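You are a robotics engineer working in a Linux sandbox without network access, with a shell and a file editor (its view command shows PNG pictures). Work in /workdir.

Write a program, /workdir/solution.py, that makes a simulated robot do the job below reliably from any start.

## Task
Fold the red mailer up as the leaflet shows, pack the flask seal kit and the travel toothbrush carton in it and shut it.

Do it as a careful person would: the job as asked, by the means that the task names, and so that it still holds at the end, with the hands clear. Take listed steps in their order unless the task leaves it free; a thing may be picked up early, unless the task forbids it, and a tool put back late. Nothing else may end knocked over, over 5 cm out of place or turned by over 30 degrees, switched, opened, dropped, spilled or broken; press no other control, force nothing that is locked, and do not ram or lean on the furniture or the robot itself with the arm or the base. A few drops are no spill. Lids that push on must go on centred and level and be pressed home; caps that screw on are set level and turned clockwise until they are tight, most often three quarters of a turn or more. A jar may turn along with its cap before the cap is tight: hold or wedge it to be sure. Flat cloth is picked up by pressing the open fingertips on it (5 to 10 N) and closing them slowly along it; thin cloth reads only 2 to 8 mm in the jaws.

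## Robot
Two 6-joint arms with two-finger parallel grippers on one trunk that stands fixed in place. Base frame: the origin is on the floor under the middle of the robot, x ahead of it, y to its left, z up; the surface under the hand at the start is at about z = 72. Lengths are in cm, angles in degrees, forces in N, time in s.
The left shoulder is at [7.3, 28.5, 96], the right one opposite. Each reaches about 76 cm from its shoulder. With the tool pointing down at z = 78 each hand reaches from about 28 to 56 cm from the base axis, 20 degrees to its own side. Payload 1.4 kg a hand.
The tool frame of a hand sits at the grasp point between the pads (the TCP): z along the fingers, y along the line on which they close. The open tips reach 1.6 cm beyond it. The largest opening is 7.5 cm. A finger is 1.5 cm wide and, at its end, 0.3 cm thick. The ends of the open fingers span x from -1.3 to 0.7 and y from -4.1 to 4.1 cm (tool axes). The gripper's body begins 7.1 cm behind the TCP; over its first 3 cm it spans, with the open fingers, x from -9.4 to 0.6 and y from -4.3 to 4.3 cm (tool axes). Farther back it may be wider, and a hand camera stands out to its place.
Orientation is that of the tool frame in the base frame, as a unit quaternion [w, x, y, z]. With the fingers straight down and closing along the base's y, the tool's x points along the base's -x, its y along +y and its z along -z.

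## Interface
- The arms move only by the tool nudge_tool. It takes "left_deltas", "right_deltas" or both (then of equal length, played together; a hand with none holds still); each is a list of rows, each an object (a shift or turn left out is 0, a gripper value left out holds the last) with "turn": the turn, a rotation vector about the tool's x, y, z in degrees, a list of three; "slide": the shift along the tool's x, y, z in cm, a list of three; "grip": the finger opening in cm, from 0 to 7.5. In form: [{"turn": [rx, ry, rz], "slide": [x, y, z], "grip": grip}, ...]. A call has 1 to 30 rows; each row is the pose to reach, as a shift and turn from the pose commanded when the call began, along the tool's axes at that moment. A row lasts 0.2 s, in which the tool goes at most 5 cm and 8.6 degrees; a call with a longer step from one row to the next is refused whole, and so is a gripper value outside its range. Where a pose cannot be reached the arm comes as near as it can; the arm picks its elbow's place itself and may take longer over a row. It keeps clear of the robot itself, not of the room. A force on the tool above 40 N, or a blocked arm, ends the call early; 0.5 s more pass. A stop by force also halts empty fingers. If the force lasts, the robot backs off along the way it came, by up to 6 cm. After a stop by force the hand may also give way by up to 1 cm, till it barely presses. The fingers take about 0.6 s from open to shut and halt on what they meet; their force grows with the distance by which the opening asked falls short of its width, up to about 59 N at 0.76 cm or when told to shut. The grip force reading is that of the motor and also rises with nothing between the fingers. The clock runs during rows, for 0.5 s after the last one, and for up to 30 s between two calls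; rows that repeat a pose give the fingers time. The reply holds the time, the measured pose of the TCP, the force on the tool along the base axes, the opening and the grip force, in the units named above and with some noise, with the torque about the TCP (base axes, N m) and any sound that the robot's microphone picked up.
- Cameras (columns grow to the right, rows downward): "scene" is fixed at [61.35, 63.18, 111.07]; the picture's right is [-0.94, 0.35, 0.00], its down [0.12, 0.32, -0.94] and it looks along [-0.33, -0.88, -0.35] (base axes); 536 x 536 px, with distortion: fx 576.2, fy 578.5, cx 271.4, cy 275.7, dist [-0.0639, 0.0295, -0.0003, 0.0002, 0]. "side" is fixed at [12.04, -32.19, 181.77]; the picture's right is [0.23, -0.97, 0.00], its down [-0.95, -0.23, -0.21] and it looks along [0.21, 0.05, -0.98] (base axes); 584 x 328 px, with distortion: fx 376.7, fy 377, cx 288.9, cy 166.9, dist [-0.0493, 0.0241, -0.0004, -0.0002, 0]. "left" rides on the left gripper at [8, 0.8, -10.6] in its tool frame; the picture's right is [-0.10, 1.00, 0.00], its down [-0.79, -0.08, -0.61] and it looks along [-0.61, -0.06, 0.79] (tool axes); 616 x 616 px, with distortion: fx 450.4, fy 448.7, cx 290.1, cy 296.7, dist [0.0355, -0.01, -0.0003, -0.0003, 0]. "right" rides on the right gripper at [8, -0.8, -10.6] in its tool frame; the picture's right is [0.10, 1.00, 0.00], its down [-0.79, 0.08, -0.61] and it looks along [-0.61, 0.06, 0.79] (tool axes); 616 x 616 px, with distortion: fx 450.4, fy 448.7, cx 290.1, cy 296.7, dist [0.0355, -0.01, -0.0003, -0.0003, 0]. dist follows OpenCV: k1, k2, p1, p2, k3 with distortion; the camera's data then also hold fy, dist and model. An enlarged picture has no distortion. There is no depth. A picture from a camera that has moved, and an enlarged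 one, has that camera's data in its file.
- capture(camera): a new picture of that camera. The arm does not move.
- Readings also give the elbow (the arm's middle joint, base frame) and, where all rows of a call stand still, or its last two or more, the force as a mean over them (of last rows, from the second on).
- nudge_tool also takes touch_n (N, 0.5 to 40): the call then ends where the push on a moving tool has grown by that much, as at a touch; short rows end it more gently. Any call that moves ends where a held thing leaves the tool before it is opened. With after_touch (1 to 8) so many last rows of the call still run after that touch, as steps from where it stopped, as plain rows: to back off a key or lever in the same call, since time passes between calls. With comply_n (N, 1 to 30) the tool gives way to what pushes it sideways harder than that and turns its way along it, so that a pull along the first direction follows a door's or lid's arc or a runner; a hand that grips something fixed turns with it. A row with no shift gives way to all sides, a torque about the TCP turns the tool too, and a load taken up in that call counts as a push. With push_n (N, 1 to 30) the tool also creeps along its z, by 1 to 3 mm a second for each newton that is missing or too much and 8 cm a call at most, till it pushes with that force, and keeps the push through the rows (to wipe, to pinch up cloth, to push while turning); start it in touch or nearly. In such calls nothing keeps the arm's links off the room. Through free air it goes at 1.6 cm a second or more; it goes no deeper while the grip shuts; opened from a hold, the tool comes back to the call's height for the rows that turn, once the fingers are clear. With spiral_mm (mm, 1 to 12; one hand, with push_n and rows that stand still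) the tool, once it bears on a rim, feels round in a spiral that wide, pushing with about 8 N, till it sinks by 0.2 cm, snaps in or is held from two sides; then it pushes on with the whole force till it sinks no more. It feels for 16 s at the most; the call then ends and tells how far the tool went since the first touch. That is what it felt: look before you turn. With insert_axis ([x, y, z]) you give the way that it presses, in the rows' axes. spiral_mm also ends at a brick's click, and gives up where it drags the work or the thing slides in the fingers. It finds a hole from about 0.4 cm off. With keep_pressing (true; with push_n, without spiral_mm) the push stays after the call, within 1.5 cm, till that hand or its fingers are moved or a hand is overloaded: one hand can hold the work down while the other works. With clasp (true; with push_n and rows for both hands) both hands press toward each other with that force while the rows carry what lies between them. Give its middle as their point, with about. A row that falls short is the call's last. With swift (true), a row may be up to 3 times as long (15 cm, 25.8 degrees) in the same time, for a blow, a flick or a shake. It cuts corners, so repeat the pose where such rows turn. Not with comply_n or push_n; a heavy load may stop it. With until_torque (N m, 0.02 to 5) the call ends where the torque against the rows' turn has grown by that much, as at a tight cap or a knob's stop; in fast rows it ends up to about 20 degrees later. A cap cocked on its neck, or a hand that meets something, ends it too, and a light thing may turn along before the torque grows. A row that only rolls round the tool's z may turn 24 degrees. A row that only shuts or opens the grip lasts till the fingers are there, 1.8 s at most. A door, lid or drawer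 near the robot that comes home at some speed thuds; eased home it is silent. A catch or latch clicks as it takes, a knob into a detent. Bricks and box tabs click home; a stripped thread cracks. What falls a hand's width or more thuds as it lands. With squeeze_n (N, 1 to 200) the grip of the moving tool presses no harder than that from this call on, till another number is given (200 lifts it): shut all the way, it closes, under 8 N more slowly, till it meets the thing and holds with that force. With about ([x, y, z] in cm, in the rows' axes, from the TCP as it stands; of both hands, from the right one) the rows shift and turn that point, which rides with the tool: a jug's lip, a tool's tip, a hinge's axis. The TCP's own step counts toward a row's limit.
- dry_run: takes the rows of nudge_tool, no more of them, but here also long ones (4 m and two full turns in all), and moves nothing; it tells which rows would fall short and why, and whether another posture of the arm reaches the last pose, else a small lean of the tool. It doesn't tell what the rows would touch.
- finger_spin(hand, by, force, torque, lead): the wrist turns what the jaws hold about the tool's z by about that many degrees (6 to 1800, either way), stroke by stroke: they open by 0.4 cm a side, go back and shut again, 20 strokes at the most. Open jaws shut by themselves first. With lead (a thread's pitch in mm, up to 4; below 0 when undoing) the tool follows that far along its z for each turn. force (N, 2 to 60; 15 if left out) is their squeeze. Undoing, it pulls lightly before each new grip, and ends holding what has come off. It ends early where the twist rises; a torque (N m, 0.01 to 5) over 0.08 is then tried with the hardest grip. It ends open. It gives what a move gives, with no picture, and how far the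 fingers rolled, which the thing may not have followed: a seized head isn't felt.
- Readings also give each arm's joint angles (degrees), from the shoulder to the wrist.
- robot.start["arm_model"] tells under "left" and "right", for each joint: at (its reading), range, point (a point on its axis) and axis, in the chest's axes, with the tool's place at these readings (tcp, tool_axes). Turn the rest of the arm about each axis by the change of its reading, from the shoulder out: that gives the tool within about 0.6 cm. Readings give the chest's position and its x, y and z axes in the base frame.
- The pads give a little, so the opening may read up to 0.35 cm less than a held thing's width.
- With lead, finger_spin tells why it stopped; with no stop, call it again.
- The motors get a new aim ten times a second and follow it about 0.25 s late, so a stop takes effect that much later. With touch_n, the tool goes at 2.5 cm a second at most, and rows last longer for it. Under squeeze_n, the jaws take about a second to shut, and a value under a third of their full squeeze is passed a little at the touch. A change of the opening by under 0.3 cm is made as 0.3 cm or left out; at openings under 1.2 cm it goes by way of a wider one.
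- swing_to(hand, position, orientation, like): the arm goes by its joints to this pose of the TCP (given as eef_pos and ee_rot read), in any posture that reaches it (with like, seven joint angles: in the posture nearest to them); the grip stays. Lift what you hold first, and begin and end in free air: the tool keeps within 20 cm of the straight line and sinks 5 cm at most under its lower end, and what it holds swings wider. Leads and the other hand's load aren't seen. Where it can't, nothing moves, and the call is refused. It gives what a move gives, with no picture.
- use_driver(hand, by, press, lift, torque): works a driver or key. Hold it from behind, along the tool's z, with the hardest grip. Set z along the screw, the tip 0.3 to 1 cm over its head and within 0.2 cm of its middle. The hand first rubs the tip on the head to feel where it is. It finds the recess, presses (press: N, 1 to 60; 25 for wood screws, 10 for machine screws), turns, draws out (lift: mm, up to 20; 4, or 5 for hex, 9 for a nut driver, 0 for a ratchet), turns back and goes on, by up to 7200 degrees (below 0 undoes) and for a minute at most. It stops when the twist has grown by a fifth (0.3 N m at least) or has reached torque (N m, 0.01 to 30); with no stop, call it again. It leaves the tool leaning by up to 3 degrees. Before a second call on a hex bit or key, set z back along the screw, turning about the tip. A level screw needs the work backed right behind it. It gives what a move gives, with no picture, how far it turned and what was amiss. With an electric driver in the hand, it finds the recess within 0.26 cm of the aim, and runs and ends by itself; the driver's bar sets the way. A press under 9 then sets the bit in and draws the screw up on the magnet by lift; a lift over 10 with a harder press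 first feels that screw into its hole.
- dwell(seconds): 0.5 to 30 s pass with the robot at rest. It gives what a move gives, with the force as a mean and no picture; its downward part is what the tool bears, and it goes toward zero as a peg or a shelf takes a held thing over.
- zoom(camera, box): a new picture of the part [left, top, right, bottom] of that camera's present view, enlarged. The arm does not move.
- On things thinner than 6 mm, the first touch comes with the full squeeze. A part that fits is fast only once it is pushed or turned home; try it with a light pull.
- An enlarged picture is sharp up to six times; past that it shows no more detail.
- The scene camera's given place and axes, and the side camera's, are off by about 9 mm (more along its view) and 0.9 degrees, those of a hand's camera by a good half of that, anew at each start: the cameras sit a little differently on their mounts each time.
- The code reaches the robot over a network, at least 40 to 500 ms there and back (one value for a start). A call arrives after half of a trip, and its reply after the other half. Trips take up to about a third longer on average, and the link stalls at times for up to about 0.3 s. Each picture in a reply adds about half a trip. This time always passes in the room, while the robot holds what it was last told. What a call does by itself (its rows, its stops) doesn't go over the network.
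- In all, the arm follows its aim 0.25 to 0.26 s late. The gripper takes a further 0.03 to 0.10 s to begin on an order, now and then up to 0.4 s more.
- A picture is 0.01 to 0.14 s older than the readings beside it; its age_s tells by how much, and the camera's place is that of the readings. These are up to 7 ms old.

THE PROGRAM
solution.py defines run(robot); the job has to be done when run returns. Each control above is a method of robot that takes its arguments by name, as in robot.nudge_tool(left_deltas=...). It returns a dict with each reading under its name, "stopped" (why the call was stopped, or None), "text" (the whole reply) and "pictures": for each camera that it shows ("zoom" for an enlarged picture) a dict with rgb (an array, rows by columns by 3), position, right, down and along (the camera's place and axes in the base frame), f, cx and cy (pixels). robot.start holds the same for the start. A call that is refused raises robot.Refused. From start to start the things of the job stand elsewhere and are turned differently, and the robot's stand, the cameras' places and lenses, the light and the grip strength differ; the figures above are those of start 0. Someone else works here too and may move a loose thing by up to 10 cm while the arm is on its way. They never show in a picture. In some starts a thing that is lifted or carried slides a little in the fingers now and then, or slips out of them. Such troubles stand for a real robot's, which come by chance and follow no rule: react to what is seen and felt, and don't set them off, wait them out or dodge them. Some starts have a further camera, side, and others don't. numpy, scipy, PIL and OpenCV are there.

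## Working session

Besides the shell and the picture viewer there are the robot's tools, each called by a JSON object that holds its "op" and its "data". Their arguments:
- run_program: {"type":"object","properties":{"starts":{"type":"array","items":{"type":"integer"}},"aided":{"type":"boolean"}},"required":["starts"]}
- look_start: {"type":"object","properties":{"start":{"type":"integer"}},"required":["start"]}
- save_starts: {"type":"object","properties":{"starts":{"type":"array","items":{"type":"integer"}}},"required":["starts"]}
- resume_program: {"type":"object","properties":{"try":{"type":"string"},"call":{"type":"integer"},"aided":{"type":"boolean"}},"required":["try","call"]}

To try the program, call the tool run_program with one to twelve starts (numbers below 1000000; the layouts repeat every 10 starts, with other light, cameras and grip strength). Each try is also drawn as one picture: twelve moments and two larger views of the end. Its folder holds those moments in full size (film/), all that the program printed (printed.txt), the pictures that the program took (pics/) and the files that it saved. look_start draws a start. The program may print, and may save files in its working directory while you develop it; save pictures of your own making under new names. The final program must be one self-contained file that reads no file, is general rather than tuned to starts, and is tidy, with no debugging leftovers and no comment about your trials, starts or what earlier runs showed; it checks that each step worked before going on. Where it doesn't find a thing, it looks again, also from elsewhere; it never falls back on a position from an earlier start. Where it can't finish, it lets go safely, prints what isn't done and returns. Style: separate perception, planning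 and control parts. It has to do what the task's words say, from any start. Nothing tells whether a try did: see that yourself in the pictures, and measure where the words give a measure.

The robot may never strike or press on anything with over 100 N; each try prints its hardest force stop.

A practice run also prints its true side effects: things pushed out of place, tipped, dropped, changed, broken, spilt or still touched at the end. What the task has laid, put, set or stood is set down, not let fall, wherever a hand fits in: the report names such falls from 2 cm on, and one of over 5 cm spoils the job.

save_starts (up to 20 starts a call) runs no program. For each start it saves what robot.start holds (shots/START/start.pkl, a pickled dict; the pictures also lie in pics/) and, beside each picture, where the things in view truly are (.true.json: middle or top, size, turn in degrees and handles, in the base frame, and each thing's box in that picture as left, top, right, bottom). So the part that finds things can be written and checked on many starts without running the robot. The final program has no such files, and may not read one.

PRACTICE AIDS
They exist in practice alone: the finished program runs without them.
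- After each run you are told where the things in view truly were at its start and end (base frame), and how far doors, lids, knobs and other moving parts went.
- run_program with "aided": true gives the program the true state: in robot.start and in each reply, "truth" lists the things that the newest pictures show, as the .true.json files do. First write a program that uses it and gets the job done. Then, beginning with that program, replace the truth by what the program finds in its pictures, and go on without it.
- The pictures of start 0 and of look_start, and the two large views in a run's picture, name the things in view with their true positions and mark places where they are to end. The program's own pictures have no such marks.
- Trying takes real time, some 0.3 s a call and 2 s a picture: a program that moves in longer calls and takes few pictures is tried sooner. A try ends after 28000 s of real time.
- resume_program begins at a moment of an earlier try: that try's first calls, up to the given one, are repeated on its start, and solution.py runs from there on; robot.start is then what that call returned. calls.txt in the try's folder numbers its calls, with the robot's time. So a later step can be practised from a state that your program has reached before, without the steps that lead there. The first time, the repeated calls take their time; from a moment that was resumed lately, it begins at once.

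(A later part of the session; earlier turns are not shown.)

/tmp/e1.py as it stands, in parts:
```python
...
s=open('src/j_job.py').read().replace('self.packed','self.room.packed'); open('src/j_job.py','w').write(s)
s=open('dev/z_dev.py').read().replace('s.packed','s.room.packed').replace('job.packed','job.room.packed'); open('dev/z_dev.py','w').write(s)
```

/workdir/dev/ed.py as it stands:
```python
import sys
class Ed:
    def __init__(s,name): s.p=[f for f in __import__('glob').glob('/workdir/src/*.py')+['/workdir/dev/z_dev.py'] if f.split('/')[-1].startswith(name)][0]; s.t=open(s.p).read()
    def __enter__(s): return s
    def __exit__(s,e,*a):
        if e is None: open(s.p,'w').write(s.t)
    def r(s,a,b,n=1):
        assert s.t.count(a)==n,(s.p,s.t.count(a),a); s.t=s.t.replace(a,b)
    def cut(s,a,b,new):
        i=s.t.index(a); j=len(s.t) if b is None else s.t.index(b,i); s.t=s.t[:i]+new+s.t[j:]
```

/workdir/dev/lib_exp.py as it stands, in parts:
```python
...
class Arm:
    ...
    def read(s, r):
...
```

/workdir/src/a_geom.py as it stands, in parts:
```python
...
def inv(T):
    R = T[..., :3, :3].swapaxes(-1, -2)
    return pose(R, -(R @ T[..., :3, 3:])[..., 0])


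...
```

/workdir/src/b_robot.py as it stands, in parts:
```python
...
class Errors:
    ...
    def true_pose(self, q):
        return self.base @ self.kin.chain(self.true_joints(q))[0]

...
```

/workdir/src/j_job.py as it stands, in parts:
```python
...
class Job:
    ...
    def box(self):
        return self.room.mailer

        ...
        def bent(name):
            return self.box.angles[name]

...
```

```bash
cd /workdir && cat src/a_*.py src/c_*.py src/d_*.py
```

```text
import copy
import itertools
import math
import re
from collections import namedtuple
from contextlib import suppress
from functools import partial

import cv2
import numpy as np
from scipy.optimize import least_squares
from scipy.spatial.transform import Rotation

TABLE_Z = 72.0
UP = np.array([0.0, 0.0, 1.0])


class Trouble(Exception):
    """A step that could not be done."""


# ===========================================================================
# Geometry (cm and degrees; poses are 4 x 4 matrices, single or stacked)
# ===========================================================================

def sind(deg):
    return np.sin(np.radians(deg))


def cosd(deg):
    return np.cos(np.radians(deg))


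def bearing(x, y):
    return np.degrees(np.arctan2(y, x))


def wrap(deg):
    return (deg + 180.0) % 360.0 - 180.0


def unit(v):
    v = np.asarray(v, float)
    return v / np.linalg.norm(v, axis=-1, keepdims=True)


def rot(axis, deg):
    x, y, z = unit(axis)
    K = np.array([[0, -z, y], [z, 0, -x], [-y, x, 0]])
    a = np.radians(np.asarray(deg, float))[..., None, None]
    return np.eye(3) + np.sin(a) * K + (1 - np.cos(a)) * (K @ K)


def rotvec(R):
    return Rotation.from_matrix(R).as_rotvec(degrees=True)


def from_rotvec(v):
    return Rotation.from_rotvec(np.array(v, float), degrees=True).as_matrix()


def pose(R=np.eye(3), p=(0, 0, 0)):
    R, p = np.asarray(R, float), np.asarray(p, float)
    T = np.zeros(np.broadcast_shapes(R.shape[:-2], p.shape[:-1]) + (4, 4))
    T[..., :3, :3], T[..., :3, 3], T[..., 3, 3] = R, p, 1
    return T


def inv(T):
    R = T[..., :3, :3].swapaxes(-1, -2)
    return pose(R, -(R @ T[..., :3, 3:])[..., 0])


def apply(T, P):
    P = np.asarray(P, float)
    if P.ndim == 1:
        return T[..., :3, :3] @ P + T[..., :3, 3]
    return P @ T[..., :3, :3].swapaxes(-1, -2) + T[..., None, :3, 3]


def turn_about(point, axis, deg):
    R = rot(axis, deg)
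    point = np.asarray(point, float)
    return pose(R, point - R @ point)


def shifted(T, d):
    return pose(T[..., :3, :3], T[..., :3, 3] + np.asarray(d, float))


def on_table(x, y, yaw):
    return pose(rot(UP, yaw), (x, y, TABLE_Z))


def blend(A, B, s, point=(0, 0, 0)):
    """The pose part of the way from A to B, with the given point of it moving in a straight line."""
    R = A[:3, :3] @ from_rotvec(s * rotvec(A[:3, :3].T @ B[:3, :3]))
    return pose(R, (1 - s) * apply(A, point) + s * apply(B, point) - R @ np.asarray(point, float))


def gap(A, B):
    """Distance and angle between two poses."""
    return (float(np.linalg.norm(A[:3, 3] - B[:3, 3])),
            float(np.linalg.norm(rotvec(A[:3, :3].T @ B[:3, :3]))))


def nearest_rotation(M):
    u, _, vt = np.linalg.svd(np.asarray(M, float))
    return u @ vt


def hand(lean_x, lean_y, camera):
    """Tool axes: fingers down with the camera toward a bearing, then the wrist leant toward +x and +y."""
    return from_rotvec((-lean_y, lean_x, 0)) @ rot(UP, camera) @ np.diag([1.0, -1.0, -1.0])


def placed(R, point, target):
    """The pose with axes R that has its own `point` at `target`."""
    return pose(R, np.asarray(target, float) - R @ np.asarray(point, float))


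# ===========================================================================
# The mailer: u runs to its right, v to its back, w up; origin under the base's middle
# ===========================================================================

CARD = 0.26


def _mirror(points):
    return [(-u, v) for u, v in reversed(points)]


def _panels():
    """name: (parent, point on the crease, crease axis, outline on the flat blank); the base can tip on its rear crease."""
    notch = [(1.08 * math.cos(a), -11.45 + 1.08 * math.sin(a)) for a in np.linspace(math.pi, 0, 7)]
    corner = [(6.07 + 2.2 * math.cos(a), 25.0 + 2.2 * math.sin(a)) for a in np.linspace(0, math.pi / 2, 5)]
    panels = {
        'base': (None, (0, 5.15), (-1, 0), [(-9.84, -5.15), (9.84, -5.15), (9.84, 5.15), (-9.84, 5.15)]),
        'front': ('base', (0, -5.15), (-1, 0),
                  [(-9.55, -11.45)] + notch + [(9.55, -11.45), (9.55, -5.15), (-9.55, -5.15)]),
        'back': ('base', (0, 5.15), (1, 0), [(-9.55, 5.15), (9.55, 5.15), (9.55, 11.5), (-9.55, 11.5)]),
        'lid': ('back', (0, 11.5), (1, 0), [(-8.75, 11.5), (8.75, 11.5), (8.75, 21.35), (-8.75, 21.35)]),
        'flap': ('lid', (0, 21.3), (1, 0), [(-8.27, 21.3), (8.27, 21.3)] + corner + _mirror(corner)),
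    }
    ear = [(9.5, 5.5), (13.8, 5.5), (14.25, 5.95), (14.25, 9.66), (11.8, 11.11), (9.5, 11.28)]
    sided = {
        'front_ear': ('front', 9.5, [(u, -v) for u, v in reversed(ear)]),
        'back_ear': ('back', 9.5, ear),
        'outer': ('base', 9.84, [(9.84, -5.31), (16.17, -5.31), (16.17, 5.31), (9.84, 5.31)]),
        'top': ('outer', 16.13, [(16.13, -4.88), (16.8, -4.86), (16.8, 4.86), (16.13, 4.88)]),
        'inner': ('top', 16.8, [(16.8, -4.86), (22.97, -4.56), (22.97, 4.56), (16.8, 4.86)]),
        'wing': ('lid', 8.69, [(8.69, 11.8), (9.63, 11.9), (10.47, 12.23), (11.36, 12.79), (12.45, 13.79),
                               (13.24, 14.72), (14.12, 16.05), (14.12, 18.85), (8.69, 20.9)]),
    }
    for side, s in (('R', 1), ('L', -1)):
        for name, (parent, u, outline) in sided.items():
            parent = parent + side if parent in sided else parent
            panels[name + side] = (parent, (s * u, 0), (0, -s), outline if s > 0 else _mirror(outline))
    return panels


PANELS = _panels()
OUTLINE = np.array([(u, v, 0) for panel in PANELS.values() for u, v in panel[3]])


def _carried(crease):
    """The panels that move with a crease."""
    return [crease] + [name for child in PANELS if PANELS[child][0] == crease for name in _carried(child)]


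CARRIED = {name: _carried(name) for name in PANELS}


def panel_frames(angles):
    """Each panel's map from the flat blank into the box's frame."""
    frames = {}
    for name, (parent, point, axis, _) in PANELS.items():
        frames[name] = frames.get(parent, np.eye(4)) @ turn_about((*point, CARD / 2), (*axis, 0), angles[name])
    return frames


def _hull(outline):
    """Outward edge normals and offsets of an outline's convex hull."""
    corners = cv2.convexHull(np.array(outline, np.float32))[:, 0].astype(float)
    normals = unit((np.roll(corners, -1, 0) - corners)[:, ::-1] * (1, -1))
    normals *= np.sign(((corners - corners.mean(0)) * normals).sum(1))[:, None]
    return normals, (normals * corners).sum(1)


HULLS = {name: _hull(panel[3]) for name, panel in PANELS.items()}


class Mailer:
    """Where the mailer lies and how far each crease is bent."""

    def __init__(self, x, y, yaw, angles=None):
        self.x, self.y, self.yaw = float(x), float(y), float(wrap(yaw))
        self.angles = dict(dict.fromkeys(PANELS, 0.0), **(angles or {}))
        self.pose = on_table(x, y, yaw)

    def bent(self, **angles):
        return Mailer(self.x, self.y, self.yaw, dict(self.angles, **angles))

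    def at(self, x, y, yaw):
        return Mailer(x, y, yaw, self.angles)

    def frames(self):
        return {name: self.pose @ F for name, F in panel_frames(self.angles).items()}

    def gaps(self, points):
        """Distance of the points from each panel."""
        result = {}
        for name, F in self.frames().items():
            P = apply(inv(F), points)
            normals, offsets = HULLS[name]
            beside = np.maximum((P[..., :2] @ normals.T - offsets).max(-1), 0)
            result[name] = np.hypot(beside, np.maximum(np.abs(P[..., 2] - CARD / 2) - CARD / 2, 0))
        return result


Article = namedtuple('Article', 'name hue size')
Item = namedtuple('Item', 'pose size')
KIT = Article('flask seal kit', 'green', (7.5, 5.2, 1.8))
CARTON = Article('travel toothbrush carton', 'purple', (12.5, 3.2, 1.8))


# ===========================================================================
# Perception
# ===========================================================================

def sample(image, pixels):
    """Values of an image at pixels of any shape; zero outside it."""
    flat = np.asarray(pixels, np.float32).reshape(-1, 2)
    padded = np.concatenate([flat, np.zeros((-len(flat) % 1024 + 1024, 2), np.float32)]).reshape(-1, 1024, 2)
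    values = cv2.remap(np.asarray(image, np.float32), padded, None, cv2.INTER_LINEAR)
    return values.ravel()[:len(flat)].reshape(np.shape(pixels)[:-1])


def grown(mask, radius):
    return cv2.distanceTransform(np.uint8(~mask), cv2.DIST_L2, 5) <= max(radius, 1)


def closed(mask, radius):
    return ~grown(~grown(mask, radius), radius)


def opened(mask, radius):
    return ~closed(~mask, radius)


class Picture:
    """A picture, sorted by colour; `pose` maps its camera's axes (right, down, along) into the base frame.

    `hues` mark only what is surely an article's colour; `tints` also take in what it looks like in the shade.
    """

    def __init__(self, data, arms, camera):
        self.pose = self.given = camera_pose(data)
        self.arm = next((arm for arm in arms if arm.name == camera), None)
        if self.arm:
            self.q = self.arm.kin.solve(self.pose @ inv(self.arm.mount))
            self.locate()
        self.f = np.array([data['f'], data.get('fy', data['f'])], float)
        self.c = np.array([data['cx'], data['cy']], float)
        self.dist = np.zeros(5) if data.get('dist') is None else np.asarray(data['dist'], float)
        self.shape = data['rgb'].shape[:2]
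        self.hidden = self._behind(arms)
        self._sort(cv2.GaussianBlur(data['rgb'].astype(np.float32), (0, 0), 0.9))

    def locate(self):
        """Place a hand's camera by what is known of its arm."""
        self.pose = self.given = self.arm.camera(self.arm.errors.true_pose(self.q))

    def _behind(self, arms):
        """Where the robot's own arms stand in the way."""
        mask = np.zeros(self.shape, np.uint8)
        for arm in arms:
            centres = arm.balls(arm.pose, arm.opening)
            margin = 0.3 if arm is self.arm else 1.5
            for pixel, depth, radius in zip(self.project(centres), self.depth(centres), BALL_RADII):
                if depth > radius + 2 and np.abs(pixel - self.c).max() < 1.1 * self.f[0]:
                    size = (radius + margin) * self.f[0] / depth
                    cv2.circle(mask, tuple(pixel.astype(int).tolist()), int(size), 1, -1)
        return mask > 0

    def _sort(self, rgb):
        level = rgb.min(2)
        plain = (level > 0.62 * rgb.max(2)) & ~self.hidden
        bright = plain & (level >= np.percentile(level[plain], 50)) if plain.any() else ~plain
        r, g, b = np.moveaxis(rgb / np.maximum(np.median(rgb[bright], 0), 60), 2, 0)
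        least, most = np.minimum(np.minimum(r, g), b), np.maximum(np.maximum(r, g), b)
        self.tints = {'green': (g > 1.06 * r) & (b > r) & (b < 1.25 * g) & (g < 0.42) & ~self.hidden,
                      'purple': (b > 1.25 * g + 0.01) & (r > 1.05 * g) & (b > r) & ~self.hidden}
        if self.arm:
            black = opened((most < 0.5) & (most < 1.22 * least + 0.03), 4)
            self.hidden |= grown(black & grown(self.hidden, 60), 5)
        self.redness, self.paleness = r - 0.55 * (g + b), (g + b + 0.05) / (2 * r + 0.1)
        self.red = (r > 1.65 * np.maximum(g, b) + 0.02) & ~self.hidden
        self.solid_red = opened(self.red, 1)
        self.light = (least > 0.5) & (least > 0.65 * most) & ~self.hidden
        self.hues = {'green': (g > 1.2 * r + 0.02) & (b < 1.25 * g) & (b > 1.1 * r) & (g < 0.65) & ~self.hidden,
                     'purple': (b > 1.5 * g + 0.03) & (r > 1.15 * g) & (b > 1.15 * r) & ~self.hidden}

    def depth(self, points):
        return (points - self.pose[:3, 3]) @ self.pose[:3, 2]

    def scale(self, point):
        """Pixels to the centimetre at a point."""
        return self.f[0] / max(np.linalg.norm(point - self.pose[:3, 3]), 10.0)

    def project(self, points):
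        Q = (points - self.pose[:3, 3]) @ self.pose[:3, :3]
        x, y = np.moveaxis(Q[..., :2] / np.maximum(Q[..., 2:], 0.5), -1, 0)
        k1, k2, p1, p2, k3 = self.dist
        r2 = np.minimum(x * x + y * y, 1.5)
        radial = 1 + r2 * (k1 + r2 * (k2 + r2 * k3))
        return np.stack([x * radial + 2 * p1 * x * y + p2 * (r2 + 2 * x * x),
                         y * radial + 2 * p2 * x * y + p1 * (r2 + 2 * y * y)], -1) * self.f + self.c

    def on_level(self, pixels, z):
        """Where the rays through the pixels meet a level plane."""
        K = np.array([[self.f[0], 0, self.c[0]], [0, self.f[1], self.c[1]], [0, 0, 1]])
        xy = cv2.undistortPoints(np.asarray(pixels, float).reshape(-1, 1, 2), K, self.dist).reshape(-1, 2)
        rays = np.column_stack([xy, np.ones(len(xy))]) @ self.pose[:3, :3].T
        return self.pose[:3, 3] + rays * (z - self.pose[2, 3]) / np.minimum(rays[:, 2:], -1e-3)

    def paint(self, polygons):
        mask = np.zeros(self.shape, np.uint8)
        for points in polygons:
            cv2.fillPoly(mask, [np.clip(16 * self.project(points), -1e5, 1e5).astype(np.int32)], 1, shift=4)
        return mask > 0


def best_overlap(points, views, middle, reach, steps):
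    """The [x, y, yaw] near `middle` at which a thing's points fall on the most evidence, and their mean evidence.

    `views` pairs pictures with images that are positive where the thing shows and negative where it does not.
    """
    xs, ys, yaws = [m + s * np.arange(-math.ceil(r / s), math.ceil(r / s) + 1) for m, r, s in zip(middle, reach, steps)]
    places = np.array([(x, y, TABLE_Z) for x in xs for y in ys])
    scores = np.array([sum(sample(evidence, picture.project(points @ rot(UP, yaw).T + places[:, None])).mean(1)
                           for picture, evidence in views) for yaw in yaws])
    turn, place = np.unravel_index(scores.argmax(), scores.shape)
    return (*places[place, :2], yaws[turn]), scores.max()


def _rim(name, step=0.4):
    """Points all round a panel, the outward direction at each, and whether the card ends there."""
    outline, points, outward = np.array(PANELS[name][3]), [], []
    for a, b in zip(outline, np.roll(outline, -1, 0)):
        count = max(1, int(np.linalg.norm(b - a) / step))
        points += [(*(a + (i + 0.5) / count * (b - a)), 0) for i in range(count)]
        outward += [np.cross(unit((*(b - a), 0)), UP) * np.sign(cv2.contourArea(np.float32(outline), True))] * count
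    cut = [all(cv2.pointPolygonTest(np.float32(panel[3]), tuple((p + 0.1 * n)[:2]), False) < 0
               for panel in PANELS.values()) for p, n in zip(points, outward)]
    return np.array(points), np.array(outward), np.array(cut)


def _speckle(outline, step=2.0):
    """Points spread evenly over an outline's inside."""
    grid = itertools.product(np.arange(-23, 24, step), np.arange(-10.6, 28, step))
    inside = [(u, v, CARD) for u, v in grid if cv2.pointPolygonTest(np.float32(outline), (u, v), False) > 0]
    return np.reshape(inside, (-1, 3))


RIMS = {name: _rim(name) for name in PANELS}
RIM_PANELS = np.concatenate([[name] * len(RIMS[name][0]) for name in PANELS])
< truncated lines 368-387 >
...e, score = best_overlap(points, views, (box.x, box.y, box.yaw), reach, steps)
    return box.at(*place), score


def misfit(box, picture):
    """The areas (cm2) where the mailer should show and does not, and where red shows close beside it."""
    model, scale = silhouette(box, picture), picture.scale(box.pose[:3, 3])
    _, labels = cv2.connectedComponents(np.uint8(picture.solid_red))
    stray = np.isin(labels, labels[model & (labels > 0)]) & ~model & grown(model, 3 * scale)
    lettering = grown(opened(np.any(list(picture.tints.values()), 0), 2), 0.8 * scale)
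    return [opened(wrong, 0.3 * scale).sum() / scale ** 2 for wrong in (model & picture.light & ~lettering, stray)]


def in_view(box, points, eye):
    """Which points of the card no other panel covers."""
    seen = np.ones(len(points), bool)
    for name, F in box.frames().items():
        P, E = apply(inv(F), points) - CARD / 2 * UP, apply(inv(F), eye) - CARD / 2 * UP
        through = P + (P[:, 2] / (P[:, 2] - E[2] + 1e-9))[:, None] * (E - P)
        normals, offsets = HULLS[name]
        seen &= ~((P[:, 2] * np.sign(E[2]) < -0.05) & ((through[:, :2] @ normals.T - offsets).max(1) < 0.2))
    return seen


def edge_on(box, names, eyes):
    """Whether any of the named panels turns only its edge to all these eyes."""
    return any(np.abs(unit(eyes - apply(F, RIMS[name][0].mean(0))) @ F[:3, 2]).max() < 0.2
               for name, F in box.frames().items() if name in names)


Edges = namedtuple('Edges', 'points panels distances slopes')


def _probe(picture, frames, lift):
    """The panels' rims, their outward directions, their pixels, and the normals to them in the picture."""
    points = np.concatenate([apply(F, RIMS[name][0] + lift * UP) for name, F in frames.items()])
    outward = np.concatenate([RIMS[name][1] @ F[:3, :3].T for name, F in frames.items()])
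    along = np.concatenate([np.cross(RIMS[name][1], UP) @ F[:3, :3].T for name, F in frames.items()])
    pixels = picture.project(points)
    return points, outward, pixels, unit(picture.project(points + 0.05 * along) - pixels + 1e-9)[:, ::-1] * (1, -1)


def _nearest_peaks(picture, points, pixels, normals, keep, reach, response):
    """Search across the kept points for the nearest peak of a response; NaN where there is none."""
    around = pixels[:, None] + np.array([-4, 0, 4])[:, None] * normals[:, None]
    keep = keep & (picture.depth(points) > 8) & (sample(~picture.hidden, around) > 0.99).all(1)
    points, pixels, normals = points[keep], pixels[keep], normals[keep]
    offsets = np.arange(-reach - 1, reach + 2)

    def read(image, across, along=0):
        return sample(image, pixels[:, None] + (offsets + across)[:, None] * normals[:, None]
                      + along * normals[:, None, ::-1] * (1, -1))

    strength, valid = response(read)
    before, peak, after = strength[:, :-2], strength[:, 1:-1], strength[:, 2:]
    good = (peak >= before) & (peak > after) & valid[:, 1:-1]
    places = offsets[1:-1] + 0.5 * (before - after) / np.minimum(before - 2 * peak + after, -1e-9)
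    nearest = np.where(good, np.abs(places), np.inf).argmin(1)
    distances = np.where(good, places, np.nan)[np.arange(len(points)), nearest]
    slopes = [((picture.project(points + 0.01 * e) - pixels) * normals).sum(1) / 0.01 for e in np.eye(3)]
    return Edges(points, RIM_PANELS[keep], distances, np.transpose(slopes))


def match_edges(box, picture, reach):
    """Points of the mailer's edges, how many pixels from each the edge shows, and how that changes as they move.

    Against the room an edge shows where red ends; against the mailer itself, as the pale line of its cut face.
    """
    def red_ends(read):
        drop = read(picture.redness, -1) - read(picture.redness, 1)
        return drop, ((drop > 0.035) & (read(picture.red, -3) > 0.5) & (read(picture.red, 3) < 0.5)
                      & (read(picture.hidden, 3) < 0.01))

    def pale_line(read):
        middle, left, right = (np.mean([read(picture.paleness, across, along) for along in (-3, -1, 1, 3)], 0)
                               for across in (0, -4, 4))
        return middle, (middle > np.maximum(left, right) + 0.05) & (np.maximum(left, right) < 0.66)

    model, scale, eye = silhouette(box, picture), picture.scale(box.pose[:3, 3]), picture.pose[:3, 3]
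    points, _, pixels, normals = _probe(picture, facing(box, picture), 0)
    beside = np.array([2.0, 0.45 * scale + 2])[:, None, None]
    ahead, behind = (sample(model, pixels + s * beside * normals) > 0.5 for s in (1, -1))
    normals[ahead[0]] *= -1
    bounding = ahead[0] & ~behind.any(0) | behind[0] & ~ahead.any(0)
    outer = _nearest_peaks(picture, points, pixels, normals, bounding, reach, red_ends)
    points, outward, pixels, normals = _probe(picture, box.frames(), CARD / 2)
    showing = (RIM_IS_CUT & ahead.all(0) & behind.all(0) & ((unit(eye - points) * outward).sum(1) > 0.45)
               & (points[:, 2] > TABLE_Z + 1) & in_view(box, points, eye))
    inner = _nearest_peaks(picture, points, pixels, normals, showing, reach, pale_line)
    return Edges(*map(np.concatenate, zip(outer, inner)))


Verdict = namedtuple('Verdict', 'cost share sound')


def judge(box, pictures):
    """How badly the mailer explains the pictures, the share of its edges that show, and if that will do."""
    bare, stray = np.sum([misfit(box, picture) for picture in pictures], 0)
    matched = np.concatenate([np.abs(match_edges(box, picture, 3).distances) < 2.5 for picture in pictures])
    share = matched.sum() / (len(matched) + 10)
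    return Verdict(bare + stray + 0.1 * (~matched).sum() - 0.2 * matched.sum(), share, bare < 6 and share > 0.62)


def fit_mailer(expected, pictures, spreads, shake=(0.06, 0.12), reaches=(24, 16, 10, 6, 4, 3)):
    """Fit the mailer's edges to the pictures.

    `spreads` tells how far its place, its yaw and its creases may be from what is expected, `shake` the same of
    the cameras, which are moved too. Returns the mailer and the covariance of the unknowns, the cameras' last.
    """
    creases = [name for name in spreads if name in PANELS]
    own = 3 + len(creases)
    prior = np.diag(1 / np.square([spreads['place']] * 2 + [spreads['yaw']] + [spreads[name] for name in creases]
                                  + list(np.repeat(shake, 3)) * len(pictures)))
    x, box = np.zeros(len(prior)), expected
    for picture in pictures:
        picture.pose = picture.given
    for reach in reaches:
        frames, rows, distances = box.frames(), [], []
        for i, picture in enumerate(pictures):
            edges = match_edges(box, picture, reach)
            points, panels, d, slopes = (column[np.isfinite(edges.distances)] for column in edges)
            J = np.zeros((len(d), len(x)))
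            J[:, :2], J[:, 2] = slopes[:, :2], np.radians(np.cross(points - box.pose[:3, 3], slopes)[:, 2])
            for j, name in enumerate(creases):
                _, point, axis, _ = PANELS[name]
                levers = np.cross(points - apply(frames[name], (*point, CARD / 2)), slopes)
                J[:, 3 + j] = np.radians(levers @ frames[name][:3, :2] @ axis) * np.isin(panels, CARRIED[name])
            J[:, own + 6 * i:own + 6 * i + 6] = -np.hstack(
                [slopes, np.radians(np.cross(points - picture.pose[:3, 3], slopes))])
            rows.append(J)
            distances.append(d)
        J, distances, step = np.concatenate(rows), np.concatenate(distances), np.zeros(len(x))
        for _ in range(6):
            weights = 0.25 / (max(0.7, reach / 6) ** 2 + (distances - J @ step) ** 2)
            H = J.T @ (J * weights[:, None]) + prior
            step = np.linalg.solve(H, J.T @ (weights * distances) - prior @ x)
        x += step
        box = expected.at(expected.x + x[0], expected.y + x[1], expected.yaw + x[2]).bent(
            **{name: min(expected.angles[name] + change, 92 if name == 'lid' else 150)
               for name, change in zip(creases, x[3:])})
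        for picture, change in zip(pictures, x[own:].reshape(-1, 6)):
            picture.pose = pose(from_rotvec(change[3:]) @ picture.given[:3, :3], picture.given[:3, 3] + change[:3])
    return box, np.linalg.inv(H)


def variants(box, name):
    """The ways in which a crease may have been left: a side wall's three curl together, a low lid has its flap in."""
    if name == 'lid':
        return [box.bent(lid=angle, flap=177 - angle if angle > 56 else flap)
                for angle in range(-17, 92, 6) for flap in {box.angles['flap'], 68}]
    if not name.startswith('inner'):
        return [box.bent(**{name: angle}) for angle in range(-18, 121, 6)]
    states = [(90, 180)] + list(itertools.product(range(6, 67, 12), range(0, 121, 30)))
    return [box.bent(**{'outer' + name[-1]: angle, 'top' + name[-1]: curl / 2, name: curl / 2}) for angle, curl in states]


def track_mailer(expected, pictures, doubts):
    """The mailer in the pictures, and the verdict on it; `doubts` are the spreads of creases that may be far off."""
    spreads = dict({name: 2.5 if abs(a) > 12 else 1.0 for name, a in expected.angles.items()}, place=1.5, yaw=4.0)
    spreads.update(dict({'base': 0.3}, **doubts))

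    def better(best, start):
        box, _ = fit_mailer(start, pictures, spreads, reaches=(24, 16, 10, 6, 4, 3) if best is None else (10, 6, 4, 3))
        verdict = judge(box, pictures)
        return (box, verdict) if best is None or verdict.cost < best[1].cost - 1.5 else best

    best = better(None, expected)
    if not best[1].sound:
        best = better(best, search_mailer(expected, pictures, (12, 12, 30), (1.0, 1.0, 4))[0])
    for name in [name for name in doubts if name in PANELS and doubts[name] > 7] * 2:
        box = best[0]
        other = min(variants(box, name), key=lambda other: judge(other, pictures).cost)
        if max(abs(other.angles[crease] - box.angles[crease]) for crease in PANELS) > 5:
            best = better(best, other)
    return best


def search_item(article, picture, level=TABLE_Z):
    """The places in a picture where the article may be lying at that level, each with its fit (up to 1)."""
    length, width, height = article.size
    left, found = opened(picture.hues[article.hue], 1), []
    while left.any() and len(found) < 3:
        _, labels, stats, centroids = cv2.connectedComponentsWithStats(np.uint8(left))
        label = 1 + stats[1:, cv2.CC_STAT_AREA].argmax()
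        scale = picture.scale(picture.on_level(centroids[label], level + height)[0])
        patch = left & grown(labels == label, 0.5 * length * scale)
        left = left & ~patch
        spot = picture.on_level(np.argwhere(patch).mean(0)[::-1], level + height)[0]
        if patch.sum() < 2 * scale ** 2 or not (15 < spot[0] < 75 and abs(spot[1]) < 70):
            found.append((0.0, None))
            continue
        ground = picture.light | picture.red
        body = closed(~ground & ~picture.hidden, 0.5 * scale) & grown(patch, 2.2 * scale)
        views = [(picture, cv2.blur(body - 1.0 * (ground & ~body), (3, 3)))]
        options = []
        for size, doubt in (((length, width, height), 0.0), ((length, height, width), 0.06)):
            points = size * np.array(list(itertools.product(np.linspace(-0.49, 0.49, 21),
                                                            np.linspace(-0.48, 0.48, 11), (0, 1))))
            points += (level - TABLE_Z) * UP
            place, _ = best_overlap(points[::3], views, (*spot[:2], 0), (4, 4, 90), (0.7, 0.7, 12))
            place, score = best_overlap(points, views, place, (0.75, 0.75, 8), (0.15, 0.15, 2))
            item = Item(pose(rot(UP, place[2]), (*place[:2], level + size[2] / 2)), np.array(size))
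            covered = (picture.paint([outline_of(item, picture)]) & body).sum() / max(body.sum(), 1)
            options.append((min(score, covered) - doubt, item))
        found.append(max(options, key=lambda option: option[0]))
    return [(score, item) for score, item in found if score > 0.25]


def outline_of(item, picture):
    """Those corners of an item that bound it in a picture."""
    corners = apply(item.pose, np.array(list(itertools.product((-0.5, 0.5), repeat=3))) * item.size)
    return corners[cv2.convexHull(np.float32(picture.project(corners)), returnPoints=False).ravel()]


def tinted_area(article, picture, item):
    """How much of the article's colour (cm2) shows within the outline of an item."""
    tinted = opened(picture.tints[article.hue], 2) & picture.paint([outline_of(item, picture)])
    return tinted.sum() / picture.scale(item.pose[:3, 3]) ** 2


def lies_as_seen(article, item, picture):
    """Whether the article's colour shows where the item is, and not on the table round it."""
    tight, wide = (tinted_area(article, picture, Item(item.pose, item.size + (more, more, 0))) for more in (1.2, 8))
    return tight > max(6, 0.96 * wide)


Sighting = namedtuple('Sighting', 'arm q camera weight')


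def sight_blank(picture, box, rough):
    """Where a hand's camera stood, in the frame of the flat blank that it shows; None if that is not clear."""
    picture.locate()
    if rough:
        box, _ = search_mailer(box, [picture], (10, 10, 12), (1.25, 1.25, 4))
    box, covariance = fit_mailer(box, [picture], {'place': 1e-3, 'yaw': 1e-3}, (2.0, 4.0),
                                 (40, 30) * rough + (22, 16, 10, 6, 4, 3, 3))
    covariance = covariance[3:, 3:]
    if np.diag(covariance)[:3].max() > 0.4 ** 2 or judge(box, [picture]).share < 0.85:
        return None
    turn = np.kron(np.eye(2), box.pose[:3, :3])
    covariance = turn.T @ covariance @ turn + np.diag(np.repeat([0.04, 0.08], 3) ** 2)
    return Sighting(picture.arm, picture.q, inv(box.pose) @ picture.pose, np.linalg.inv(np.linalg.cholesky(covariance)))


def calibrate(arms, sightings, box):
    """The errors of each arm and the blank's place that explain the sightings, and how badly each is explained."""
    count = len(Errors.SPREAD)

    def unpack(x):
        return ({arm: Errors(arm.kin, x[3 + count * i:3 + count * (i + 1)]) for i, arm in enumerate(arms)},
                box.at(*(x[:3] + (box.x, box.y, box.yaw))))

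    def misses(x):
        errors, blank = unpack(x)
        result = []
        for arm in arms:
            own = [s for s in sightings if s.arm is arm]
            if own:
                C = inv(blank.pose) @ errors[arm].true_pose(np.array([s.q for s in own])) @ arm.mount @ errors[arm].mount
                seen = np.array([s.camera for s in own])
                d = np.hstack([C[:, :3, 3] - seen[:, :3, 3], rotvec(C[:, :3, :3] @ inv(seen)[:, :3, :3])])
                result += [s.weight @ row for s, row in zip(own, d)]
        return np.array(result)

    spread = np.r_[20, 20, 40, np.tile(Errors.SPREAD, len(arms))]
    x = least_squares(lambda x: np.r_[misses(x).ravel(), x / spread], np.zeros(len(spread)), x_scale=spread,
                      loss='soft_l1', f_scale=2.5, max_nfev=40).x
    return (*unpack(x), np.sqrt(np.mean(misses(x) ** 2, 1)))
```

```bash
cd /workdir && python3 - <<'E'
exec(open('dev/ed.py').read())
with Ed('c_') as e:
    e.r('''"""name: (parent, point on the crease, crease axis, outline on the flat blank); the base can tip on its rear crease."""''',
        '''"""name: (parent, point on the crease, crease axis, outline on the flat blank); the base tips on its rear edge."""''')
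with Ed('d_') as e:
    e.r("""    return [box.bent(**{'outer' + name[-1]: angle, 'top' + name[-1]: curl / 2, name: curl / 2}) for angle, curl in states]""",
"""    return [box.bent(**{'outer' + name[-1]: angle, 'top' + name[-1]: curl / 2, name: curl / 2})
            for angle, curl in states]""")
    e.r("""                C = inv(blank.pose) @ errors[arm].true_pose(np.array([s.q for s in own])) @ arm.mount @ errors[arm].mount
                seen = np.array([s.camera for s in own])""",
"""                q, seen = np.array([s.q for s in own]), np.array([s.camera for s in own])
                C = inv(blank.pose) @ errors[arm].true_pose(q) @ arm.mount @ errors[arm].mount""")
E
awk 'length>120' src/*.py | wc -l; (timeout 560 python3 dev/mock3.py 0 1 2 3 4 5 6 > /tmp/m1.txt 2>&1 &) ; timeout 560 python3 dev/mock3.py 7 8 9 11 14 21 > /tmp/m2.txt 2>&1; sleep 40; cat /tmp/m1.txt /tmp/m2.txt; dev/mk "LAST=9"
```

```text
0
0 25s; 1 25s; 2 27s; 3 28s; 4 26s; 5 25s; 6 26s; 
margin _bend_flap:2.2 until/go:3.4 _turn/go:3.6
table _carry:-0.7 _lift_side:0.4
zone _fold_ear/go:-1.9 _fold_ear:-1.9 _turn/go:0.4
arms _press_home:0.6 _press_home/go:1.2 _bend_flap:1.8
7 26s; 8 27s; 9 27s; 11 26s; 14 26s; 21 25s; 
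margin until/go:3.4
table _carry:-0.7 _lift_side:0.4
zone _fold_ear/go:-1.9 _fold_ear:-1.9 _turn/go:0.5
arms _press_home:0.8 _press_home/go:1.4 _bend_flap:1.6
```

{"op": "run_program", "data": {"starts": [30,31,32,33,34,35,36,37,38,39], "aided": true}}

```text
start 30: the program ran to its end; ended at 1638 s after 619 calls; force stops 0; side effects: none; picture: runs/094_start30/film.png
truly, at the start (base frame, cm): red mailer middle [34.9, -13.3, 72.1], turned -64.0 degrees; flask seal kit middle [46.3, 14.6, 72.9], turned 47.0 degrees; red mailer inside top [35.3, -13.2, 72.3], turned -64.0 degrees; travel toothbrush carton middle [29.6, -39.0, 72.9], turned 44.0 degrees; red mailer left inner wall middle [26.1, 4.5, 72.1], turned to -0.0 degrees (shut 90.0, open 0.0); red mailer left wall top middle [27.6, 1.4, 72.1], turned to -0.0 degrees (shut 90.0, open 0.0); red mailer left outer wall middle [29.2, -1.7, 72.1], turned to -0.0 degrees (shut 90.0, open 0.0); red mailer left back ear middle [37.0, 0.8, 72.1], turned to 0.0 degrees (shut 90.0, open 0.0); red mailer left front ear middle [22.4, -6.4, 72.1], turned to -0.0 degrees (shut 90.0, open 0.0); red mailer right front ear middle [32.8, -27.5, 72.1], turned to -0.0 degrees (shut 90.0, open 0.0); red mailer right outer wall middle [40.7, -25.0, 72.1], turned to -0.0 degrees (shut 90.0, open 0.0); red mailer right wall top middle [42.2, -28.1, 72.1], turned to -0.0 degrees (shut 90.0, open 0.0); red mailer front wall middle [27.5, -17.0, 72.1], turned to 0.0 degrees (shut 90.0, open 0.0); red mailer left lid wing middle [44.8, 3.8, 72.1], turned to 0.0 degrees (shut 90.0, open 0.0); red mailer right inner wall middle [43.7, -31.2, 72.1], turned to -0.0 degrees (shut 90.0, open 0.0); red mailer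 back wall middle [42.4, -9.7, 72.1], turned to -0.0 degrees (shut 90.0, open 0.0)
truly, at the end (base frame, cm): red mailer middle [40.5, -0.2, 72.1], turned -60.0 degrees; red mailer inside top [40.8, 0.0, 72.3], turned -60.0 degrees; travel toothbrush carton middle [40.0, -0.1, 75.0], turned 120.0 degrees; red mailer left wall top middle [35.8, 8.0, 78.5], turned to 85.1 degrees (shut 90.0, open 0.0); red mailer left back ear middle [38.2, 9.4, 75.1], turned to 89.5 degrees (shut 90.0, open 0.0); red mailer left outer wall middle [35.6, 8.3, 75.3], turned to 89.6 degrees (shut 90.0, open 0.0); red mailer left inner wall middle [35.9, 7.7, 75.4], turned to 94.2 degrees (shut 90.0, open 0.0); red mailer left lid wing middle [36.3, 7.4, 75.9], turned to 89.1 degrees (shut 90.0, open 0.0); red mailer left front ear middle [33.2, 6.6, 75.2], turned to 89.5 degrees (shut 90.0, open 0.0); red mailer right wall top middle [45.2, -8.5, 78.4], turned to 94.1 degrees (shut 90.0, open 0.0); leaflet middle [66.0, -54.8, 85.3], turned -92.0 degrees; red mailer right outer wall middle [45.4, -8.8, 75.3], turned to 89.6 degrees (shut 90.0, open 0.0); red mailer right inner wall middle [45.0, -8.2, 75.3], turned to 85.3 degrees (shut 90.0, open 0.0); red mailer right lid wing middle [44.9, -7.8, 75.9], turned to 89.0 degrees (shut 90.0, open 0.0); red mailer front wall middle [36.0, -2.8, 75.3], turned to 89.2 degrees (shut 90.0, open 0.0); red mailer tuck flap middle [36.2, -2.7, 75.2], turned to 88.1 degrees (shut 90.0, open 0.0)
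truly, parts that move: red mailer left inner wall turns from 90 (shut) to 0 (open) degrees: -0 at the start, -0 to 109.2 on the way, 94.2 at the end; red mailer left wall top turns from 90 (shut) to 0 (open) degrees: -0 at the start, -0 to 97.2 on the way, 85.1 at the end; red mailer left outer wall turns from 90 (shut) to 0 (open) degrees: -0 at the start, -0 to 90.5 on the way, 89.6 at the end; red mailer left back ear turns from 90 (shut) to 0 (open) degrees: 0 at the start, -27.9 to 141.5 on the way, 89.5 at the end; red mailer left front ear turns from 90 (shut) to 0 (open) degrees: -0 at the start, -19 to 165.8 on the way, 89.5 at the end; red mailer right front ear turns from 90 (shut) to 0 (open) degrees: -0 at the start, -19 to 145.1 on the way, 89.4 at the end; red mailer right outer wall turns from 90 (shut) to 0 (open) degrees: -0 at the start, -0 to 90.4 on the way, 89.6 at the end; red mailer right wall top turns from 90 (shut) to 0 (open) degrees: -0 at the start, -0 to 98.3 on the way, 94.1 at the end

start 31: the program ran to its end; ended at 1733 s after 624 calls; force stops 0; side effects: none; picture: runs/094_start31/film.png
truly, at the start (base frame, cm): red mailer middle [44.7, -8.7, 72.1], turned -168.0 degrees; flask seal kit middle [47.6, 17.2, 72.9], turned -114.0 degrees; red mailer inside top [44.8, -9.1, 72.3], turned -168.0 degrees; travel toothbrush carton middle [41.7, -53.1, 72.9], turned -21.0 degrees; red mailer right lid wing middle [37.4, -27.1, 72.1], turned to 0.0 degrees (shut 90.0, open 0.0); red mailer right back ear middle [34.9, -19.2, 72.1], turned to 0.0 degrees (shut 90.0, open 0.0); red mailer lid middle [48.2, -24.8, 72.1], turned to -0.0 degrees (shut 90.0, open 0.0); red mailer back wall middle [46.4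, -16.9, 72.1], turned to -0.0 degrees (shut 90.0, open 0.0); red mailer tuck flap middle [49.8, -32.4, 72.1], turned to -0.0 degrees (shut 90.0, open 0.0); red mailer right outer wall middle [32.0, -11.5, 72.1], turned to -0.0 degrees (shut 90.0, open 0.0); red mailer right wall top middle [28.6, -12.2, 72.1], turned to -0.0 degrees (shut 90.0, open 0.0); red mailer right inner wall middle [25.3, -12.9, 72.1], turned to -0.0 degrees (shut 90.0, open 0.0); red mailer right front ear middle [31.5, -3.3, 72.1], turned to -0.0 degrees (shut 90.0, open 0.0); red mailer left lid wing middle [58.9, -22.5, 72.1], turned to 0.0 degrees (shut 90.0, open 0.0); red mailer left back ear middle [57.9, -14.2, 72.1], turned to 0.0 degrees (shut 90.0, open 0.0); red mailer front wall middle [42.9, -0.7, 72.1], turned to 0.0 degrees (shut 90.0, open 0.0)
truly, at the end (base frame, cm): red mailer middle [40.5, 0.0, 72.1], turned -59.0 degrees; flask seal kit middle [40.9, 0.0, 73.2], turned -150.0 degrees; red mailer inside top [40.8, 0.2, 72.3], turned -59.0 degrees; travel toothbrush carton middle [40.4, -0.5, 75.0], turned 117.0 degrees; red mailer left wall top middle [35.6, 8.2, 78.5], turned to 85.3 degrees (shut 90.0, open 0.0); red mailer left outer wall middle [35.4, 8.5, 75.3], turned to 89.6 degrees (shut 90.0, open 0.0); red mailer left inner wall middle [35.8, 7.9, 75.4], turned to 94.0 degrees (shut 90.0, open 0.0); red mailer left lid wing middle [36.1, 7.6, 75.9], turned to 89.1 degrees (shut 90.0, open 0.0); red mailer right wall top middle [45.4, -8.1, 78.5], turned to 85.4 degrees (shut 90.0, open 0.0); red mailer right outer wall middle [45.5, -8.4, 75.3], turned to 89.6 degrees (shut 90.0, open 0.0); red mailer right inner wall middle [45.2, -7.8, 75.4], turned to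 93.9 degrees (shut 90.0, open 0.0); red mailer right lid wing middle [45.1, -7.4, 75.9], turned to 89.1 degrees (shut 90.0, open 0.0); red mailer front wall middle [36.0, -2.6, 75.3], turned to 89.2 degrees (shut 90.0, open 0.0); red mailer tuck flap middle [36.3, -2.5, 75.2], turned to 88.1 degrees (shut 90.0, open 0.0); red mailer back wall middle [44.8, 2.6, 75.3], turned to 91.2 degrees (shut 90.0, open 0.0); red mailer lid middle [40.5, 0.1, 78.2], turned to 91.4 degrees (shut 90.0, open 0.0)
truly, parts that move: red mailer right lid wing turns from 90 (shut) to 0 (open) degrees: 0 at the start, 0 to 142.9 on the way, 89.1 at the end; red mailer right back ear turns from 90 (shut) to 0 (open) degrees: 0 at the start, -27.9 to 147.9 on the way, 89.5 at the end; red mailer lid turns from 90 (shut) to 0 (open) degrees: -0 at the start, -23.1 to 91.5 on the way, 91.4 at the end; red mailer back wall turns from 90 (shut) to 0 (open) degrees: -0 at the start, -0 to 146.7 on the way, 91.2 at the end; red mailer tuck flap turns from 90 (shut) to 0 (open) degrees: -0 at the start, -0 to 126.9 on the way, 88.1 at the end; red mailer right outer wall turns from 90 (shut) to 0 (open) degrees: -0 at the start, -0 to 90.4 on the way, 89.6 at the end; red mailer right wall top turns from 90 (shut) to 0 (open) degrees: -0 at the start, -0 to 98.2 on the way, 85.4 at the end; red mailer right inner wall turns from 90 (shut) to 0 (open) degrees: -0 at the start, -0 to 110.7 on the way, 93.9 at the end

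start 32: the program ran to its end; ended at 1799 s after 685 calls; force stops 0; side effects: none; picture: runs/094_start32/film.png
truly, at the start (base frame, cm): red mailer middle [45.7, -7.1, 72.1], turned -82.0 degrees; flask seal kit middle [49.7, 29.4, 72.9], turned -55.0 degrees; red mailer inside top [46.1, -7.1, 72.3], turned -82.0 degrees; travel toothbrush carton middle [35.4, -37.1, 72.9], turned -119.0 degrees; red mailer right front ear middle [39.2, -19.8, 72.1], turned to -0.0 degrees (shut 90.0, open 0.0); red mailer right outer wall middle [47.4, -20.0, 72.1], turned to -0.0 degrees (shut 90.0, open 0.0); red mailer front wall middle [37.5, -8.2, 72.1], turned to 0.0 degrees (shut 90.0, open 0.0); red mailer right wall top middle [47.9, -23.5, 72.1], turned to -0.0 degrees (shut 90.0, open 0.0); red mailer right inner wall middle [48.3, -26.8, 72.1], turned to -0.0 degrees (shut 90.0, open 0.0); red mailer left front ear middle [36.1, 3.5, 72.1], turned to -0.0 degrees (shut 90.0, open 0.0); red mailer left inner wall middle [43.1, 12.6, 72.1], turned to -0.0 degrees (shut 90.0, open 0.0); red mailer left wall top middle [43.6, 9.2, 72.1], turned to -0.0 degrees (shut 90.0, open 0.0); red mailer right back ear middle [55.3, -17.7, 72.1], turned to 0.0 degrees (shut 90.0, open 0.0); red mailer left outer wall middle [44.0, 5.8, 72.1], turned to -0.0 degrees (shut 90.0, open 0.0); red mailer back wall middle [54.0, -6.0, 72.1], turned to -0.0 degrees (shut 90.0, open 0.0); red mailer left back ear middle [52.3, 5.6, 72.1], turned to 0.0 degrees (shut 90.0, open 0.0)
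truly, at the end (base frame, cm): red mailer middle [38.2, 0.1, 72.1], turned -59.0 degrees; red mailer inside top [38.5, 0.3, 72.3], turned -59.0 degrees; travel toothbrush carton middle [38.7, -1.5, 75.0], turned -62.0 degrees; red mailer left wall top middle [33.2, 8.2, 78.5], turned to 85.1 degrees (shut 90.0, open 0.0); red mailer left back ear middle [35.7, 9.7, 75.1], turned to 89.5 degrees (shut 90.0, open 0.0); red mailer left outer wall middle [33.1, 8.5, 75.3], turned to 89.6 degrees (shut 90.0, open 0.0); red mailer right front ear middle [40.6, -9.6, 75.2], turned to 89.4 degrees (shut 90.0, open 0.0); red mailer left inner wall middle [33.4, 7.9, 75.4], turned to 94.2 degrees (shut 90.0, open 0.0); red mailer left lid wing middle [33.8, 7.6, 75.9], turned to 89.1 degrees (shut 90.0, open 0.0); red mailer right wall top middle [43.1, -8.1, 78.5], turned to 85.4 degrees (shut 90.0, open 0.0); red mailer left front ear middle [30.7, 6.7, 75.2], turned to 89.5 degrees (shut 90.0, open 0.0); red mailer right outer wall middle [43.3, -8.4, 75.3], turned to 89.6 degrees (shut 90.0, open 0.0); red mailer right inner wall middle [42.9, -7.8, 75.4], turned to 93.9 degrees (shut 90.0, open 0.0); red mailer right lid wing middle [42.8, -7.3, 75.9], turned to 89.1 degrees (shut 90.0, open 0.0); red mailer right back ear middle [45.5, -6.6, 75.1], turned to 89.5 degrees (shut 90.0, open 0.0); red mailer front wall middle [33.7, -2.6, 75.3], turned to 89.2 degrees (shut 90.0, open 0.0)
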